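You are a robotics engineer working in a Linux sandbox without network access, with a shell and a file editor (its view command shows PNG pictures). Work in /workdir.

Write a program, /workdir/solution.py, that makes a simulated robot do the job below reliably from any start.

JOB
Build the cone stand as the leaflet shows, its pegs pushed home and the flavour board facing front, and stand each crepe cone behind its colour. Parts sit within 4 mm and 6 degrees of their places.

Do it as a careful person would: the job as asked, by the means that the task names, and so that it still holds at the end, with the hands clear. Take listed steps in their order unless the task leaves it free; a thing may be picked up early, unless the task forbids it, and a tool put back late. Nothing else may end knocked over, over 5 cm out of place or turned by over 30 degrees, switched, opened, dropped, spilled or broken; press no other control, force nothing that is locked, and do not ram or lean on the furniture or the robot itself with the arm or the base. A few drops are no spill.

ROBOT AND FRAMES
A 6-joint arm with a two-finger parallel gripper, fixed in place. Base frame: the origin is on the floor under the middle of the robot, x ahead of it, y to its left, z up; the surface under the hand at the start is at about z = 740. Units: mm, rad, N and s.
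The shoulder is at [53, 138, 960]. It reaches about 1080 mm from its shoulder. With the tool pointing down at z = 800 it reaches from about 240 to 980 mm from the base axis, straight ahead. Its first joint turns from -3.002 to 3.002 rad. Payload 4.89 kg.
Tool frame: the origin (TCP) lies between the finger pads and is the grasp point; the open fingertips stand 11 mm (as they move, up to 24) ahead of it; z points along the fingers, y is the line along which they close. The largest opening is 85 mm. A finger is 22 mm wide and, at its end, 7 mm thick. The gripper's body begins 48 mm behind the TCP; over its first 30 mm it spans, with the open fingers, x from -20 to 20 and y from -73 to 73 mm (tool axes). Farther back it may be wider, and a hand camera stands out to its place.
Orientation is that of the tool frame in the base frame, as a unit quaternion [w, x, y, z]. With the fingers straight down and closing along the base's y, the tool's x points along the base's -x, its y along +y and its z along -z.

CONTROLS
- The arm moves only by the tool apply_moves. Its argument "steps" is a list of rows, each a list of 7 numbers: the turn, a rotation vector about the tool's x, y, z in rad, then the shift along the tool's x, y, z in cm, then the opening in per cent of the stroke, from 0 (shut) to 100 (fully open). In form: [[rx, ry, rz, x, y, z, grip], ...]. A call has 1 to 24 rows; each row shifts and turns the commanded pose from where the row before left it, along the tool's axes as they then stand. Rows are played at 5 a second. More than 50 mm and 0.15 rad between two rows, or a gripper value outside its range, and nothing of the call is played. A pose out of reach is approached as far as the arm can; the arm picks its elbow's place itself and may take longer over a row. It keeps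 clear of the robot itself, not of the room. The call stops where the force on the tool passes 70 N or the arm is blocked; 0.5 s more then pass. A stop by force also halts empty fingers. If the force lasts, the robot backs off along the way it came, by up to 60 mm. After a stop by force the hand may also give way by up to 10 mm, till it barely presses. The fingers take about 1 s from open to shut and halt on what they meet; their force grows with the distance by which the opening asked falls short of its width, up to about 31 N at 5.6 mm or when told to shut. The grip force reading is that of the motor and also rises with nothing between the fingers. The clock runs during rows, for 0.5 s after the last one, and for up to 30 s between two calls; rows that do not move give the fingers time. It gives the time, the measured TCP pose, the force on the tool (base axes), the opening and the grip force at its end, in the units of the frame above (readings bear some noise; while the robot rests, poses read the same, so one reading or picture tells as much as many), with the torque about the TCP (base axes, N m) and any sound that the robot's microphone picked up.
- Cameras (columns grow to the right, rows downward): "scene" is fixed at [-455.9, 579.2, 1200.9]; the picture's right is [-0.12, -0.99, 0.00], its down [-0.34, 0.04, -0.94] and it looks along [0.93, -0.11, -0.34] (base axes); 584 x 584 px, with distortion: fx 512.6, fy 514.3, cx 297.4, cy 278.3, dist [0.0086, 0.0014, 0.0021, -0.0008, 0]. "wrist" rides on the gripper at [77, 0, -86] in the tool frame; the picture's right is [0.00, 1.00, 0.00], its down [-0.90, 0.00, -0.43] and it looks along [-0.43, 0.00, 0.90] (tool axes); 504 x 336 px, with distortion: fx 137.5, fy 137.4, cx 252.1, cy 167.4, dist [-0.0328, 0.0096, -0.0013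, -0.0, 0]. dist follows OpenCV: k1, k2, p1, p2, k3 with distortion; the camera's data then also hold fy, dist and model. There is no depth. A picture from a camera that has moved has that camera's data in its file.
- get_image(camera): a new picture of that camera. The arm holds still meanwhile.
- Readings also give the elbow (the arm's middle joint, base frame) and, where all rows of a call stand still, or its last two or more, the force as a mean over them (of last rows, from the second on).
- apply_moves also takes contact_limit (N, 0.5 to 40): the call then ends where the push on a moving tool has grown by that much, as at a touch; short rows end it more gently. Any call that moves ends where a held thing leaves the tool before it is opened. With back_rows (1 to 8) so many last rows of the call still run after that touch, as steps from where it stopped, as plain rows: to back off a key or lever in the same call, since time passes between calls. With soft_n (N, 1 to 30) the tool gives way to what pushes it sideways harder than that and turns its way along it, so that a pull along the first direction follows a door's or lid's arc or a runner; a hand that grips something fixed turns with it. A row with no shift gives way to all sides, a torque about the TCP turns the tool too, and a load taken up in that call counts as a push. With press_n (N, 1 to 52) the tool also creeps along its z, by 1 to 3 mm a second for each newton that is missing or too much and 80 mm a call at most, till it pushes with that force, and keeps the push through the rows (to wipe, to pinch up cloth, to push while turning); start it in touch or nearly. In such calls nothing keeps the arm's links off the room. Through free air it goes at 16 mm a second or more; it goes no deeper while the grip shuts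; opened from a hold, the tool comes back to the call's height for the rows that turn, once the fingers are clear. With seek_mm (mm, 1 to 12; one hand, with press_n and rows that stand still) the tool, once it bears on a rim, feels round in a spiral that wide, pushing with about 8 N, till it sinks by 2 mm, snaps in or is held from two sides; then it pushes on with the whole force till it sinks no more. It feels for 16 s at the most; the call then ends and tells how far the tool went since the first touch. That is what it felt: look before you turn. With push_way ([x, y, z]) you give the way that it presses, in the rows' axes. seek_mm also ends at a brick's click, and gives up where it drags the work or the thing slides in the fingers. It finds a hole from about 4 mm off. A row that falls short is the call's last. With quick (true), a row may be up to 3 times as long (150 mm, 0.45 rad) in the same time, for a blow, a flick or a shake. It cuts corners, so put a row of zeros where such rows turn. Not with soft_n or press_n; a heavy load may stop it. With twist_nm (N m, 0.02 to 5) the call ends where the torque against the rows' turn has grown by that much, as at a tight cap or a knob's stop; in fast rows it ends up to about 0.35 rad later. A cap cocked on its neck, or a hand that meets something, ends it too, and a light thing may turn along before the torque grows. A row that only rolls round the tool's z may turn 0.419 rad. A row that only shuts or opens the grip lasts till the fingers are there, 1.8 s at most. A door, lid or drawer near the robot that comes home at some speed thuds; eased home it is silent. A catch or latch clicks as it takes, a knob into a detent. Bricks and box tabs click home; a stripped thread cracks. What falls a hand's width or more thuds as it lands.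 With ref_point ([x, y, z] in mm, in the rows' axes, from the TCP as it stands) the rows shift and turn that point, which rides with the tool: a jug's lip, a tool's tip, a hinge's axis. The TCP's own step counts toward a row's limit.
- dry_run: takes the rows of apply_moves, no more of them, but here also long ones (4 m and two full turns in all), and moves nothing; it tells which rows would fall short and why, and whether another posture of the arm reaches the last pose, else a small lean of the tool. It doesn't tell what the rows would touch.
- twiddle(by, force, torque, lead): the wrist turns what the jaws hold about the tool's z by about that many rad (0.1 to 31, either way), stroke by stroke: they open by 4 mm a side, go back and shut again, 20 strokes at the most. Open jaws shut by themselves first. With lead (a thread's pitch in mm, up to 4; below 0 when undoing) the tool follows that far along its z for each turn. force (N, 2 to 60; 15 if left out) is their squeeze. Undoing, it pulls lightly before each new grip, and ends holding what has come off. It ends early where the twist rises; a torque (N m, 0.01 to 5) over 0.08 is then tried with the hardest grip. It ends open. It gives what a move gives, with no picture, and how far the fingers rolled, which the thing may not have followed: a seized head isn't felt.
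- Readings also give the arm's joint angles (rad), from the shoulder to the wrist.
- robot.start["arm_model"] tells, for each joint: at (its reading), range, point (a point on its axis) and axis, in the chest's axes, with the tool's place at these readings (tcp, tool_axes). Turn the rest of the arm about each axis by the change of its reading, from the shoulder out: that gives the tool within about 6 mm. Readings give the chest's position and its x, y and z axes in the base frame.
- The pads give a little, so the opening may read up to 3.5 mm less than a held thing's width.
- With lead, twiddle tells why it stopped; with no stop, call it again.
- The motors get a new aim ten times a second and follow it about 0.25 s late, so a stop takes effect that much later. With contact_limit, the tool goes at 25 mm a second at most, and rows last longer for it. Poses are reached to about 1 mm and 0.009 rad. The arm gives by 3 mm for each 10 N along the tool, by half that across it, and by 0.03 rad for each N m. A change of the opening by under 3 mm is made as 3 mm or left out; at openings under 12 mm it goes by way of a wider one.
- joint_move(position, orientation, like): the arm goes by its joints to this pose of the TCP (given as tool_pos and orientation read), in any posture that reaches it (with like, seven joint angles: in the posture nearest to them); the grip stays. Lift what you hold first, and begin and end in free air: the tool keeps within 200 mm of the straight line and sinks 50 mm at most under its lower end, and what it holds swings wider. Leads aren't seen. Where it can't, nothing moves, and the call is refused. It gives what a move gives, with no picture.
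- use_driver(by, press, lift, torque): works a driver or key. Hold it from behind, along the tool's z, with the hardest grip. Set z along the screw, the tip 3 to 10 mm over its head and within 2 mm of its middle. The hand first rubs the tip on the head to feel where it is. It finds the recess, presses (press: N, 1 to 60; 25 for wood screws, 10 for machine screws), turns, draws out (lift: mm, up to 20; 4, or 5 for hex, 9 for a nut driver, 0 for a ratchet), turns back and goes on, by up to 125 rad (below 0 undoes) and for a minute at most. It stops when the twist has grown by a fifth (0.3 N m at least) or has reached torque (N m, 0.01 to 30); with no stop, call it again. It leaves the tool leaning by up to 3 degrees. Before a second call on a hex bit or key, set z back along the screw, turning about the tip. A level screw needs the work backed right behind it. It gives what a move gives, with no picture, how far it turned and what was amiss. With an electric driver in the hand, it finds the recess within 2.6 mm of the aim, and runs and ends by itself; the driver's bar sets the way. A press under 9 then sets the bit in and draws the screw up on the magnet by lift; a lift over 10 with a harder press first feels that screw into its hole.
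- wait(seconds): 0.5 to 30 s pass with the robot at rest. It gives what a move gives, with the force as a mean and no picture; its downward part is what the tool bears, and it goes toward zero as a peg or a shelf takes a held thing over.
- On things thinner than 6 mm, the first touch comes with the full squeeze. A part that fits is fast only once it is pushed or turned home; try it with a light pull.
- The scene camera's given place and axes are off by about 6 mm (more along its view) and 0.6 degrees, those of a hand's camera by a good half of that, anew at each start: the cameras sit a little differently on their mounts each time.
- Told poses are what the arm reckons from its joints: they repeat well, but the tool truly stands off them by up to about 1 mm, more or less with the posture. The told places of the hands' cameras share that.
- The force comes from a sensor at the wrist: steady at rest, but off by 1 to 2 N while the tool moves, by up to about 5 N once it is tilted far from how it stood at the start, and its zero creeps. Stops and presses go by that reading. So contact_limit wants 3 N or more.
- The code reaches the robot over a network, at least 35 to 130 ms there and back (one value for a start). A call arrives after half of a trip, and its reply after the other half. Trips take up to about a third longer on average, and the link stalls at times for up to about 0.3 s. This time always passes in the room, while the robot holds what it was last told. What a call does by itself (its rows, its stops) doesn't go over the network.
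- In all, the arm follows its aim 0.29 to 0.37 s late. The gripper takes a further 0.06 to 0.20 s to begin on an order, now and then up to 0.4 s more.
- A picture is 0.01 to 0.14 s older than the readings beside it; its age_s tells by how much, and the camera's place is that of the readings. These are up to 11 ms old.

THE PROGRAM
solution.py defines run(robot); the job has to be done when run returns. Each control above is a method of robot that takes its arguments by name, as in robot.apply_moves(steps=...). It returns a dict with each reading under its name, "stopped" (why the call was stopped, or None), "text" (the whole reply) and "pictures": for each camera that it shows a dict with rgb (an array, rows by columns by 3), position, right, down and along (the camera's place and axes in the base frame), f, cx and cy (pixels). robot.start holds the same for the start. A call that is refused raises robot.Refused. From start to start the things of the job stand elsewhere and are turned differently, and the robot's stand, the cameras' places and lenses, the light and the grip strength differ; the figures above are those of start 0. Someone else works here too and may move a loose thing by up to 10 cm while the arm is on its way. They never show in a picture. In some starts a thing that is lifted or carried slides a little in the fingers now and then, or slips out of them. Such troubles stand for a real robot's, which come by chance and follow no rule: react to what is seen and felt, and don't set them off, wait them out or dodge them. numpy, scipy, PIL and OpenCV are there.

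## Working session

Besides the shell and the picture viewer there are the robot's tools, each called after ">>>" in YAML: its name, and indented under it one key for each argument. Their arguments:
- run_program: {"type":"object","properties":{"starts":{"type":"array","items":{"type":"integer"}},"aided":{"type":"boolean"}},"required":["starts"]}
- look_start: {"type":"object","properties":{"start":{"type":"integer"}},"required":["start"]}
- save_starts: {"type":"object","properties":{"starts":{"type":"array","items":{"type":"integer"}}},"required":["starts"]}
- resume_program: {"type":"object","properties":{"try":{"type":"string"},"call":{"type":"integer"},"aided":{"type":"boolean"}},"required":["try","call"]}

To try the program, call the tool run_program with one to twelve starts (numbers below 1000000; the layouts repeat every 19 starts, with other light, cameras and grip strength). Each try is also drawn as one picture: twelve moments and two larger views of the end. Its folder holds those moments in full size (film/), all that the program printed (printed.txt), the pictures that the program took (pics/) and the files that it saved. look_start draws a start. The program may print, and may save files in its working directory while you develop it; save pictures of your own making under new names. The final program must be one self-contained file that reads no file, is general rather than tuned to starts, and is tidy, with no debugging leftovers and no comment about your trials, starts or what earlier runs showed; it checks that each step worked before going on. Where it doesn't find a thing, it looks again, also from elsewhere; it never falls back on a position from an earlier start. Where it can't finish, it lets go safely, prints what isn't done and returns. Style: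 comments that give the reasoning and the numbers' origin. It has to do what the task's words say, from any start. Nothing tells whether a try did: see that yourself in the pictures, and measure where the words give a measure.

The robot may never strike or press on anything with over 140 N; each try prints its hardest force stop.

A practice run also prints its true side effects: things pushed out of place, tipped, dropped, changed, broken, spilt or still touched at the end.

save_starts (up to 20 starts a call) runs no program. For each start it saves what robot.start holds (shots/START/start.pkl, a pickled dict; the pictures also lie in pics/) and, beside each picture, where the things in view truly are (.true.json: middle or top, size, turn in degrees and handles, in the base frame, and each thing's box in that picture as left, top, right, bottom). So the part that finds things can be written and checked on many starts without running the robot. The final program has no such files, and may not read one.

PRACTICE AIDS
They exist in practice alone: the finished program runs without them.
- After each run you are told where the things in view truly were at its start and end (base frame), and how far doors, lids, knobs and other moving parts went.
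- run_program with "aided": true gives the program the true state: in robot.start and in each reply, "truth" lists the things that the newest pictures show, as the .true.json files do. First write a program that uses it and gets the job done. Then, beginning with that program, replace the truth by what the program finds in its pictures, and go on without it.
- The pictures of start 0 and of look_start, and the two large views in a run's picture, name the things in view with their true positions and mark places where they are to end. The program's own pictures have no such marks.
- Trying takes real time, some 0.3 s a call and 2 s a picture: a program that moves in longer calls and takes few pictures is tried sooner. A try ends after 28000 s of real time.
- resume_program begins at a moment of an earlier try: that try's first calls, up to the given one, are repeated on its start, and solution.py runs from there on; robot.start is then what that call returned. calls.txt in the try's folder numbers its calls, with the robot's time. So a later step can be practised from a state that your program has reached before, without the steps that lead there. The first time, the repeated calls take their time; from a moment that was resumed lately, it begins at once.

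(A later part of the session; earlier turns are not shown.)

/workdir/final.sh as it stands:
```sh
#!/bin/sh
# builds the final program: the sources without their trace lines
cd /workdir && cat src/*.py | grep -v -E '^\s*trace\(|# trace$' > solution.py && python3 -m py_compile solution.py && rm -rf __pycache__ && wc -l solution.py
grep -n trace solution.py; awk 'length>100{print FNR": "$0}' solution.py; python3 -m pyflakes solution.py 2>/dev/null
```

```bash
cd /workdir && mkdir -p old/062 && cp src/*.py old/062/ && sed -n 1,420p src/b_vision.py
```

```text
# --------------------------------------------------------------------------------- pictures

def tool_pose(reading):
    w, x, y, z = reading["orientation"]
    return pose(reading["tool_pos"], Rotation.from_quat([x, y, z, w]).as_rotvec())


class Mount:
    """Where the hand camera sits on the tool (as told, and the error of that), and how it shows
    the green table: as the log ratios of red and of blue to green, and the log of green."""

    def __init__(self):
        self.samples = []
        self.told = np.eye(4)
        self.error = np.eye(4)
        self.green = None

    def learn(self, tool, camera):
        # The tool's orientation is read to three decimals only, so several are averaged.
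        if len(self.samples) < 12:
            self.samples.append(inv(tool) @ camera)
            self.told = blend(self.samples)


class View:
    """One picture of the hand camera with all that is needed to project into it."""
    hands = {}

    def __init__(self, picture, reading, mount):
        self.rgb = np.asarray(picture["rgb"], np.float32)
        self.mount = mount
        axes = np.array([picture["right"], picture["down"], picture["along"]], float).T
        self.told = pose(picture["position"], Rotation.from_matrix(axes).as_rotvec())
        mount.learn(tool_pose(reading), self.told)
        self.focus = np.array([picture["f"], picture.get("fy", picture["f"])])
        # The told centre counts from the picture's corner, indices from a pixel's middle.
        self.centre = np.array([picture["cx"], picture["cy"]]) - .5
        self.dist = np.array(picture.get("dist", np.zeros(5)), float)
        opening = int(round(np.clip(reading["width"], 0, 85)))
        if opening not in View.hands:
            View.hands[opening] = hand_shape(opening)
        self.hand = View.hands[opening]
        self.layers = None

    @property
    def camera(self):
        return self.told @ self.mount.error

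    @property
    def tool(self):
        return self.told @ inv(self.mount.told)

    @property
    def eye(self):
        return self.camera[:3, 3]

    def pixels(self, points, camera=None):
        """Projects base-frame points; those behind or far beside the lens land outside."""
        local = put(inv(self.camera if camera is None else camera), points)
        depth = np.maximum(local[..., 2], 1e-3)
        x, y = (local[..., 0] / depth).clip(-4, 4), (local[..., 1] / depth).clip(-4, 4)
        k1, k2, p1, p2, k3 = self.dist
        r2 = x * x + y * y
        gain = 1 + r2 * (k1 + r2 * (k2 + r2 * k3))
        bent = np.stack([x * gain + 2 * p1 * x * y + p2 * (r2 + 2 * x * x),
                         y * gain + p1 * (r2 + 2 * y * y) + 2 * p2 * x * y], -1)
        return np.where(local[..., 2:] > 10, bent * self.focus + self.centre, -99.)

    def shows(self, points, things=(), margin=6):
        """Which points are in the picture and hidden neither by the hand nor by the things."""
        uv = self.pixels(points)
        size = np.array(self.rgb.shape[1::-1])
        seen = ((uv > margin) & (uv < size - margin)).all(1)
        for shape, at in [(self.hand, self.tool)] + [(t.shape, t.at) for t in things]:
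            if seen.any():
                back = inv(at)
                seen[seen] = ~shape.hides(put(back, points[seen]), put(back, self.eye))
        return seen

    def tints(self):
        """Each pixel's log ratios of red and of blue to green, and the log of its green; and
        which pixels are bright enough for these to be sure."""
        red, green, blue = cv2.split(np.log(cv2.GaussianBlur(self.rgb, (0, 0), .6) + 4))
        return np.dstack([red - green, blue - green, green]), green > np.percentile(green, 90) - 1.2

    def greenest(self):
        """The tint of the greenest surface that fills a hundredth of the picture. No fixed bound
        would do, as a colour cast can make the grey wall half as green as the table."""
        tint, lit = self.tints()
        green = cv2.erode(np.where(lit, np.minimum(-tint[..., 0], -tint[..., 1]), -1), None)
        return np.median(tint[green > np.percentile(green, 99) - .08], 0)

    def colours(self):
        """Maps of how well each pixel fits each material, and of where the hand is not.

        Tints are taken against that of the table in the same picture, which cancels the
        exposure and the colour cast."""
        if self.layers is None:
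            tint, lit = self.tints()
            table = lit & (norm(tint[..., :2] - self.mount.green[:2], 2) < .1)
            base = np.median(tint[table], 0) if table.sum() > 1500 else self.mount.green
            red, blue, light = cv2.split(np.float32(tint - base))

            def over(value, low, high):
                return np.clip((value - low) / (high - low), 0, 1)

            # Where the red channel is at its limit, lit wood looks paler than it is.
            glare = over(tint[..., 0] + tint[..., 2], np.log(235), np.log(255))
            wood = (over(red + .15 * glare, .22, .34) * over(red, .9, .7)
                    * over(blue - .07 * glare, .03, -.05))
            self.layers = {
                "free": self.unhidden(),
                "green": (over(red + .15 * glare, .24, .14) * over(blue, .25, .15)
                          * over(light, -1.6, -1.1)),
                "wood": wood * over(light, -1.5, -1),
                "pale": wood * over(light, -.15, .15),
                "walnut": (over(red, .28, .37) * over(blue, -.16, -.06) * over(light, .25, .05)
                           * over(light, -1.3, -.9)),
                "white": (over(red, .08, .16) * over(red, .42, .34) * over(blue, -.06, .04)
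                          * over(blue, .4, .3) * over(light, -.1, .3)),
                "blue": over(blue - red, .25, .5) * over(blue, .15, .35),
                # These two hold in the hand's shadow too. A crepe is yellower than any wood.
                "cream": (over(red, .08, .16) * over(red, .5, .42) * over(blue, -.2, -.1)
                          * over(blue, .4, .3)),
                "crepe": over(red, .3, .4) * over(blue, -.13, -.23),
                "tint": np.dstack([red, blue, light]), "rgb": self.rgb}
        return self.layers

    def rays(self):
        """The lines of sight of every fourth pixel, in the base frame."""
        rows, columns = self.rgb.shape[:2]
        grid = np.stack(np.meshgrid(np.arange(1.5, columns, 4), np.arange(1.5, rows, 4)), -1)
        flat = (grid - self.centre) / self.focus
        r2 = (flat ** 2).sum(2, keepdims=True)
        flat /= 1 + r2 * (self.dist[0] + r2 * self.dist[1])
        return np.dstack([flat, np.ones_like(r2)]) @ self.camera[:3, :3].T

    def widened(self, coarse):
        """A mask over the rays, shrunk by one of them and brought to the picture's size."""
        return cv2.resize(cv2.erode(coarse.astype(np.float32), np.ones((3, 3))),
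                          self.rgb.shape[1::-1])

    def unhidden(self):
        far = put(inv(self.tool), self.eye + 300 * self.rays())
        hidden = self.hand.hides(far.reshape(-1, 3), put(inv(self.tool), self.eye))
        return self.widened(~hidden.reshape(far.shape[:2]))

    def sample(self, layer, points):
        uv = self.pixels(points).astype(np.float32)
        if uv.ndim == 2:
            return self.sample(layer, np.asarray(points)[None])[0]
        return cv2.remap(self.colours()[layer], uv[..., 0], uv[..., 1], cv2.INTER_LINEAR)

    def edges_near(self, points, directions, reach):
        """For points on a shape's edges: the picture's best edge within reach (pixels) of
        each, the normal along which it was sought, and how much it can be trusted."""
        uv = self.pixels(points)
        along = self.pixels(points + .5 * directions) - uv
        along /= norm(along, 1)[:, None] + 1e-9
        normal = np.c_[-along[:, 1], along[:, 0]]
        steps = np.arange(-reach - 2, reach + 2.01, .25)
        strip = (uv[:, None, None] + steps[:, None, None] * normal[:, None, None]
                 + np.array([-1., 0, 1])[:, None] * along[:, None, None])
        strip = strip.reshape(len(uv), -1, 2).astype(np.float32)
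        profile = cv2.remap(self.rgb, strip[..., 0], strip[..., 1], cv2.INTER_CUBIC)
        profile = profile.reshape(len(uv), len(steps), 3, 3).mean(2)
        slope = 4 * norm(gaussian_filter1d(profile, 1.8, axis=1, order=1), 2)
        peak = np.zeros_like(slope)
        peak[:, 1:-1] = (slope[:, 1:-1] >= slope[:, :-2]) & (slope[:, 1:-1] > slope[:, 2:])
        # Near edges are preferred, lest a strong neighbour take the place of a weak one.
        merit = (peak * (abs(steps) <= reach) * np.minimum(slope, 45)
                 * np.exp(-.5 * (steps / (.6 * reach)) ** 2))
        i, k = np.arange(len(uv)), merit.argmax(1).clip(1, len(steps) - 2)
        left, mid, right = slope[i, k - 1], slope[i, k], slope[i, k + 1]
        between = (.5 * (left - right) / np.minimum(left - 2 * mid + right, -1e-6)).clip(-1, 1)
        # The grain makes slopes of about 4 grey levels a pixel.
        trust = np.where(merit.max(1) > 0, ((mid - 4) / 18).clip(0, 1), 0)
        return uv + (steps[k] + .25 * between)[:, None] * normal, normal, trust


# ---------------------------------------------------------------------------- fitting edges

# How far each kind of fit may move a pose: mm along, then rad about, the thing's own axes.
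ON_TABLE, ANY_WAY = (8, 8, 0, 0, 0, .15), (6, 6, 6, .1, .1, .1)
COARSE = (5, 4, 3, 2, 1.5, 1.5)  # pixels within which edges are sought, round by round


def match(view, thing, others, reach):
    """The thing's visible edge points in its own frame, and what the picture shows there."""
    rows = thing.shape.edges(put(inv(thing.at), view.eye))
    rows = rows[rows[:, 0, 2] >= thing.sunk - .01]
    seen = view.shows(put(thing.at, rows[:, 0] + .45 * rows[:, 2]),
                      [thing] + [t for t in others if t is not thing])
    rows = rows[seen]
    if not len(rows):
        return None
    found = view.edges_near(put(thing.at, rows[:, 0]), rows[:, 1] @ thing.at[:3, :3].T,
                            max(reach, 1.5 * thing.shape.rough))
    return (rows[:, 0], *found)


def solve(misses, trust, start, leeway, reach):
    """One robust Gauss-Newton step for misses(x), held toward x = 0 by the leeway."""
    leeway = np.asarray(leeway, float)
    free = np.flatnonzero(leeway)
    miss = misses(start)
    slopes = np.stack([(misses(start + 1e-4 * np.eye(len(start))[i]) - miss) / 1e-4
                       for i in free], 1)
    pull = leeway[free] ** -2
    step = np.zeros(len(free))
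    for _ in range(8):
        weight = trust / (1 + ((miss + slopes @ step) / (.25 * reach)) ** 2)
        step = np.linalg.solve(slopes.T @ (slopes * weight[:, None]) + np.diag(pull),
                               -slopes.T @ (weight * miss) - pull * start[free])
    result = start.copy()
    result[free] += step
    return result


def samples(layer, views, points, things):
    """A colour map's values at those of the points that the things don't hide, from all views."""
    return np.concatenate([view.sample(layer, points)[view.shows(points, things)]
                           for view in views])


def cone_bonus(cone, views, others):
    """A cone's rim hardly stands out from wood, while a shelf's hole passes for one. So its
    score rises by up to 0.15 where cream and crepe are seen, and falls by 0.35 where not."""
    # The crepe's band is so narrow that half of its points take on their neighbours' colours.
    seen = [samples(layer, views, put(cone.at, points), [cone, *others]) / enough
            for layer, points, enough in (("cream", CONE.cream, .9), ("crepe", CONE.crepe, .45))]
    return .5 * (min(1, *[s.mean() if len(s) else .7 for s in seen]) - .7)


def agreement(group, views, others=()):
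    """The share of the things' visible edge points that have an edge within a pixel. A few
    points agree by chance, so what is hardly in view gets a low score."""
    hits = []
    for view, thing in itertools.product(views, group):
        found = match(view, thing, [*group, *others], 1.5)
        if found:
            points, uv, normal, trust = found
            miss = ((view.pixels(put(thing.at, points)) - uv) * normal).sum(1)
            hits.extend(np.interp(abs(miss), (.7, 1.3), (1, 0)) * (trust > .15))
    share = sum(hits) / max(len(hits), 30 + 15 * (len(views) + len(group)))
    return share + (cone_bonus(group[0], views, others) if group[0].name == "cone" else 0)


def fit(group, views, others=(), leeway=ON_TABLE, reaches=COARSE, frame=None):
    """Moves a group of things as one till their edges lie on the pictures', and returns the
    agreement. The leeway counts along the frame's axes, by default the first thing's."""
    frame = group[0].at if frame is None else frame
    seats = [inv(frame) @ thing.at for thing in group]
    x = np.zeros(6)
    for reach in reaches:
        found = [(view, seat, match(view, thing, [*group, *others], reach))
                 for view in views for thing, seat in zip(group, seats)]
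        found = [(view, put(seat, f[0]), *f[1:]) for view, seat, f in found if f]
        if not found:
            return 0.

        def misses(x):
            at = frame @ pose(x[:3], x[3:])
            return np.concatenate([((view.pixels(put(at, points)) - uv) * normal).sum(1)
                                   for view, points, uv, normal, _ in found])

        x = solve(misses, np.concatenate([f[4] for f in found]), x, leeway,
                  reach * group[0].shape.rough)
        for thing, seat in zip(group, seats):
            thing.at = frame @ pose(x[:3], x[3:]) @ seat
    return agreement(group, views, others)


def calibrate(mount, views, thing):
    """Finds the camera's true mount, and the pose and height of a flat thing that was seen with
    the hand turned and tilted in several ways."""
    mount.error, start = np.eye(4), thing.at
    # The mount is told to about 4 mm and 0.007 rad. The table's height is held far tighter than
    # it is told, as some thousand edge points pull at it, all with the same error.
    leeway = [5] * 3 + [.01] * 3 + [10, 10, .25, .1]

    def sighting(view):
        # Till the mount is known, each view puts the thing in a place of its own.
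        trials = [thing.copy(start @ level((x, y, 0), yaw)) for x in range(-9, 10, 3)
                  for y in range(-9, 10, 3) for yaw in (-.025, 0, .025)]
        best = max(trials, key=lambda t: agreement([t], [view]))
        fit([best], [view], (), (4, 4, 4, .005, .005, .03), (2, 1.5, 1.5))
        return best

    def misses(x):
        at, error = start @ level(x[6:9], x[9]), pose(x[:3], x[3:6])
        return np.concatenate([
            ((view.pixels(put(at, points), view.told @ error) - uv) * normal).sum(1)
            for view, points, uv, normal, _ in found])

    x, sightings = np.zeros(len(leeway)), [sighting(view) for view in views]
    for scale in (6, 2, 1.5, 1.5):
        found = [match(view, seen, (), min(scale, 2)) for view, seen in zip(views, sightings)]
        found = [(view, *f) for view, f in zip(views, found) if f]
        if found:
            x = solve(misses, np.concatenate([f[4] for f in found]), x, leeway, scale)
        mount.error, thing.at = pose(x[:3], x[3:6]), start @ level(x[6:9], x[9])
        sightings = [thing] * len(views)


# ------------------------------------------------------------------------ finding by colour

def patch(length, width, x=0., y=0.):
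    return [oblong(x, y, length, width)]


def border(length, width, gap, depth, x=0., y=0.):
    return [oblong(x, y, length + 2 * (gap + depth), width + 2 * (gap + depth)),
            oblong(x, y, length + 2 * gap, width + 2 * gap)]


def ring(inner, outer):
    return [circle(0, 0, outer), circle(0, 0, inner)]


def cheek_signs():
    signs = [(z, "wood", .5, patch(6, 130)) for z in (40, 75)]
    for z, y, length in ((SHOULDERS[0], -60, 18), (SHOULDERS[0], -12, 20), (122, -TENON_Y, 20),
                         (SHOULDERS[1], 12, 20), (SHOULDERS[1], 60, 18), (162, TENON_Y, 20)):
        signs += [(z, "pale", .25, patch(6, length, 0, y)),
                  (z, "pale", -.25, [oblong(0, y, 26, length), oblong(0, y, 14, length)])]
    return signs


class Kind:
    """How a kind of part is known from above. Each sign is a height over the part's foot, a
    material, a weight and the area in which that material is wanted (or, below 0, not)."""

    def __init__(self, name, shape, foot, sunk, cell, turns, symmetry, apart, least, signs):
        self.name, self.shape, self.foot, self.sunk, self.cell = name, shape, foot, sunk, cell
        self.yaws = np.arange(turns) * 2 * np.pi / symmetry / turns
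        self.apart, self.least, self.signs = apart, least, signs
        self.radius = max(norm(s[3][0], 1).max() for s in signs)


SHELF_HOLES = [circle(x, 0, 17) for x in (-HOLE_PITCH, 0, HOLE_PITCH)]
KINDS = {kind.name: kind for kind in (
    Kind("plinth", PLINTH, 0, 0, 4, 60, 2, 150, .4,
         [(PLINTH_TOP, "walnut", 1, patch(276, 176)),
          (PLINTH_TOP, "walnut", -.7, border(280, 180, 4, 14))]),
    Kind("shelf", SHELF, 0, 0, 3, 90, 2, 50, .5,
         [(SHELF_THICK, "pale", 1, patch(286, 52) + SHELF_HOLES),
          (SHELF_THICK, "pale", -.6, border(290, 56, 2, 10))]
         + [(SHELF_THICK, "pale", -.2, [circle(x, 0, 13)]) for x in (-HOLE_PITCH, 0, HOLE_PITCH)]),
    Kind("cheek", CHEEK, 4, 17, 2, 120, 1, 30, 1., cheek_signs()),
    Kind("board", BOARD, 4, 17, 2, 90, 2, 100, .35,
         [(BOARD_HEIGHT, "white", 1, patch(176, 6)),
          (BOARD_HEIGHT, "white", -.6, patch(176, 14, 0, 18)),
          (BOARD_HEIGHT, "white", -.6, patch(176, 14, 0, -18)),
          (BOARD_HEIGHT, "white", -.3, border(180, 8, 3, 12)),
          (25, "green", -1, patch(170, 5))]),
    Kind("peg", PEG, 0, 0, 1.5, 36, 1, 30, .7,
         [(15, "blue", .5, patch(14, 14, 10.5)), (7, "blue", .5, patch(17, 7, -8)),
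          (10, "green", .5, border(37, 16, 10, 8)), (10, "white", -1, border(37, 16, 10, 8)),
          (7, "blue", -.6, [oblong(-11, 0, 20, 22), oblong(-9.5, 0, 17, 12)]),
          (10, "blue", -1, border(37, 16, 8, 12))]),
    Kind("leaflet", LEAFLET, 0, 0, 8, 60, 1, 200, .3,
         [(z, "green", -.5, patch(410, 20, 0, z * .56)) for z in (20, 70)]
         + [(z, "white", .5, patch(410, 20, 0, z * .56)) for z in (20, 70, 150)]
         + [(20, "green", .3, patch(24, 24, x, 11)) for x in (-228, 228)]
         + [(0, "white", -.6, patch(410, 16, 0, -14))]),
    Kind("cone", CONE, 4.5, 75, 2, 1, 1, 45, .9,
         [(CONE.TOP - 6, "white", .7, [circle(0, 0, 8)]), (CONE.RIM, "wood", 1, ring(21, 25)),
          (CONE.RIM, "white", -.7, ring(20, 25)), (CONE.RIM, "wood", -.3, ring(29, 35)),
          (CONE.RIM - 30, "green", -1, [circle(0, 0, 18)])]))}


def find(kind, views, floor, centre, radius, count, strictness=1.):
    """The best-looking places for a kind of part that stands on the height floor, within a
    square round centre: a list of (score, thing), the best first."""
    cell = kind.cell
    half = int((radius + kind.radius) / cell) + 1
    axis = np.arange(-half, half + 1) * cell
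    grid = np.stack(np.meshgrid(centre[0] + axis, centre[1] + axis, [0.]), -1)[:, :, 0]
    n = cv2.getOptimalDFTSize(len(axis))
    size = int(kind.radius / cell) + 2
    layers = {}
    for z, material in {sign[:2] for sign in kind.signs}:
        points = grid + (floor + kind.foot + z) * UP
        total, weights = 0., 1e-3
        for view in views:
            # Steep views count most: in them things hide each other least.
            ray = view.eye - points
            weight = view.sample("free", points) * (ray[..., 2] / norm(ray, 2)).clip(0) ** 6
            total, weights = total + weight * view.sample(material, points), weights + weight
        layers[z, material] = np.fft.rfft2((total / weights).astype(np.float32), (n, n))
    best = np.full((n, n), -9, np.float32)
    best_yaw = np.zeros((n, n), np.float32)
    for yaw in kind.yaws:
        masks = {key: np.zeros((2 * size + 1,) * 2, np.float32) for key in layers}
        for z, material, weight, loops in kind.signs:
            mask = np.zeros((2 * size + 1,) * 2, np.uint8)
            # The mask is drawn mirrored, as a product of spectra is a convolution.
            corners = [(size - loop @ level(0, yaw)[:2, :2].T / cell) * 16 for loop in loops]
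            cv2.fillPoly(mask, [c.round().astype(np.int32) for c in corners], 255, cv2.LINE_AA, 4)
            masks[z, material] += weight * mask.astype(np.float32) / mask.sum()
        spectrum = sum(layers[key] * np.fft.rfft2(masks[key], (n, n)) for key in layers)
        score = np.roll(np.fft.irfft2(spectrum, (n, n)), (-size, -size), (0, 1))
        best_yaw[score > best] = yaw
        best = np.maximum(best, score)
    best = best[:len(axis), :len(axis)]
    best[abs(grid[..., :2] - centre[:2]).max(2) > radius] = -9
    found = []
    while len(found) < count and best.max() > strictness * kind.least:
        i = np.unravel_index(best.argmax(), best.shape)
        at = level(grid[i] + (floor + kind.foot) * UP, float(best_yaw[i]))
        found.append((float(best[i]), Thing(kind.name, kind.shape, at, kind.sunk)))
        best[norm(grid - grid[i], 2) < kind.apart] = -9
    return found


# --------------------------------------------------------------------- finding fallen parts
```

```bash
cd /workdir && sed -n 484,560p src/b_vision.py; cat dev/ex11.py | head -8; cat dev/meas.py; head -c 600 dev/t052.txt; cat dev/last4.py
```

```text
    return np.float32(.5 + (likely - .5) * layers["free"])


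def newness(thing, views, maps, others):
    """The mean of the views' novelty maps over the part, as far as they show it."""
    values = []
    for view, likely in zip(views, maps):
        uv = view.pixels(thing.skin[view.shows(thing.skin, others)]).round().astype(int)
        values.extend(likely[uv[:, 1], uv[:, 0]])
    return sum(values) / max(len(values), 1)


def seek(thing, views, maps, floor, centre, radius):
    """Poses of any kind in which the part fills space that all the views' novelty maps show to
    be taken by something new, the best first. Guesses that start from each way of lying, and
    from tumbled poses, are improved by random steps that get ever smaller."""
    shape, random = thing.shape, np.random.default_rng(0)
    size = np.ptp(shape.skin, axis=0).max()
    cell = radius / 70
    axis = np.arange(-radius, radius, cell)
    heights = np.arange(max(centre[2] - radius, floor), min(centre[2] + radius, floor + 240), cell)
    grid = np.stack(np.meshgrid(centre[0] + axis, centre[1] + axis, heights, indexing="ij"), -1)
    seen = []
    for view, likely in zip(views, maps):
        uv = np.float32(view.pixels(grid.reshape(len(axis), -1, 3)))
        seen.append(cv2.remap(likely, uv[..., 0], uv[..., 1], cv2.INTER_LINEAR, borderValue=.5)
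                    .reshape(grid.shape[:3]))
    # Views that tell nothing about a cell are left out of its mean.
    weights = abs(np.array(seen) - .5) + .05
    taken = np.pad(((weights * seen).sum(0) / weights.sum(0) + np.min(seen, 0).clip(0, .5) * 2
                    * np.mean(seen, 0)) / 2, 1)
    corner = grid[0, 0, 0] - cell
    points = shape.skin[random.choice(len(shape.skin), 150)] - shape.middle

    def score(turns, places):
        at = np.einsum("...ij,nj->...ni", turns, points) + places[..., None, :]
        index = np.round((at - corner) / cell).clip(0, np.array(taken.shape) - 1).astype(int)
        return taken[index[..., 0], index[..., 1], index[..., 2]].mean(-1)

    rests = [level(0, yaw) @ rest for rest in RESTS[thing.name] + [np.eye(4)]
             for yaw in np.arange(8) * np.pi / 4]
    turns = np.array([m[:3, :3] for m in rests] + list(Rotation.random(32, random).as_matrix()))
    odds = np.exp(16 * taken[1:-1, 1:-1, 1:-1].astype(float)).ravel()
    places = grid.reshape(-1, 3)[random.choice(len(odds), (len(turns), 150), p=odds / odds.sum())]
    each = np.arange(len(turns))
    places = places[each, score(turns[:, None], places).argmax(1)]
    for stride in np.geomspace(.25, .015, 40):
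        steps = stride * random.normal(size=(len(turns), 30, 6)) * (np.arange(30) > 0)[:, None]
        steps *= random.random(steps.shape) < .5
        tried = (Rotation.from_rotvec(steps[..., :3].reshape(-1, 3)).as_matrix()
                 .reshape(len(turns), -1, 3, 3) @ turns[:, None],
                 places[:, None] + steps[..., 3:] * size / 2)
        scores = score(*tried)
        turns, places = (t[each, scores.argmax(1)] for t in tried)
    found = []
    for i in np.argsort(-scores.max(1)):
        at = pose(places[i], Rotation.from_matrix(turns[i]).as_rotvec()) @ pose(-shape.middle)
        offsets = [thing.copy(at).offset(other) for other in found]
        if all(norm(shift) > size / 10 or turn > .3 for shift, turn in offsets):
            found.append(at)
    return found

# ---- experiment: parts are let fall on purpose, to try the recovery
ODDS = {'peg': .8, 'shelf': .6}; UNTIL = 8
_play, _take, _hover, _open = Arm.play, Job.take, Job.hover, Job.open_steps
EX = dict(rng=None, left=None, done=set())
def take(self, thing, seat):
    if EX['rng'] is None: EX['rng'] = np.random.default_rng(int(abs(self.arm.robot.start['pictures']['scene']['position'][0]) * 1000) + SEED)
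    step = self.open_steps()[0]; EX['left'] = None
import sys, numpy as np
S={'k':[(x,10,829,0,360) for x in(-112,112)],'s':[(0,-27,846,0,180),(0,47,886,0,180)],
'p':[(s*114,y,z,0 if s>0 else 180,360) for s in(-1,1) for y,z in((-27,860),(47,900))],'f':[(0,-76,777,0,360)]}
for c,x in zip('ryb',(-68,0,68)): S[c]=[(x,-27,846,0,0),(x,47,886,0,0)]
for l in open(sys.argv[1]):
    n,P,*T=l.split(); P=np.array(eval(P[1:]),float); a=np.radians(P[3]); R=np.array([[np.cos(a),np.sin(a)],[-np.sin(a),np.cos(a)]])
    w={};t=0;pg=0
    for e in T:
        v=np.array(eval(e[1:]),float); q=np.r_[R@(v[:2]-P[:2]),v[2]]
        s=min(S[e[0]],key=lambda s:np.linalg.norm(q-s[:3])); k='cone' if e[0] in 'ryb' else e[0]
        w[k]=max(w.get(k,0),np.linalg.norm(q-s[:3]))
        if s[4]: t=max(t,abs((v[3]-P[3]-s[3]+s[4]/2)%s[4]-s[4]/2))
    print(n,len(T),'parts; worst mm',{k:round(float(v),1) for k,v in w.items()},'worst deg',t)
1000 P607,523,753,-48 k540,613,829,-48 k690,447,829,-48 s588,506,846,132 p566,640,900,132 p720,469,900,-48 r597,606,886 y588,506,846 b688,505,886 s643,555,886,132 p510,591,860,132 p665,419,860,-48 r542,556,846 y643,555,886 b633,455,846 f551,472,777,-48
1001 P548,388,753,-44 k473,472,829,-44 k636,318,829,-43 s528,368,846,136 p497,501,900,136 p663,342,900,-43 r530,468,886 y528,368,846 b578,321,846 s579,421,886,136 p444,448,860,136 p613,288,860,-44 r479,415,846 y579,421,886 b629,375,886 f496,333,777,-44
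1002 P535,371,753,-35 k450,444,829,-35 k633,315,829,-35 s562,409,886,145 p426,415,860,145 r507import sys, glob, json, numpy as np
from PIL import Image, ImageDraw
rows=[]
for run in sys.argv[1:]:
    run,c=run.split('@'); c=np.array([*map(float,c.split(',')),840.])
    ims=[]
    for f in sorted(glob.glob(f'runs/{run}/pics/*_wrist.png'))[-4:]:
        j=json.load(open(f[:-3]+'json')); d=c-np.array(j['position'])
        z=d@j['along']; u=j['cx']+j['f']*(d@j['right'])/z; v=j['cy']+j['f']*(d@j['down'])/z
        im=Image.open(f).crop((int(u-90),int(v-75),int(u+90),int(v+75))).resize((378,315),Image.LANCZOS)
        ImageDraw.Draw(im).text((3,3),run[-4:],fill='yellow'); ims.append(np.array(im.convert('RGB')))
    rows.append(np.hstack(ims))
Image.fromarray(np.vstack(rows)).save('v/a.png')
```

```bash
cd /workdir && grep -h "^face\|^FLIPPED" runs/06[0-2]*/trace.txt | awk '{print $2}' | sort -n | head -5 | tr '\n' ' '; ./final.sh; cp solution.py old/final_063.py; grep -n -i "trial\b.*#\|# .*start \|run [0-9]" solution.py | head
```

```text
2389.66 2488.54 2584.38 2687.17 2690.14 2401 solution.py
```

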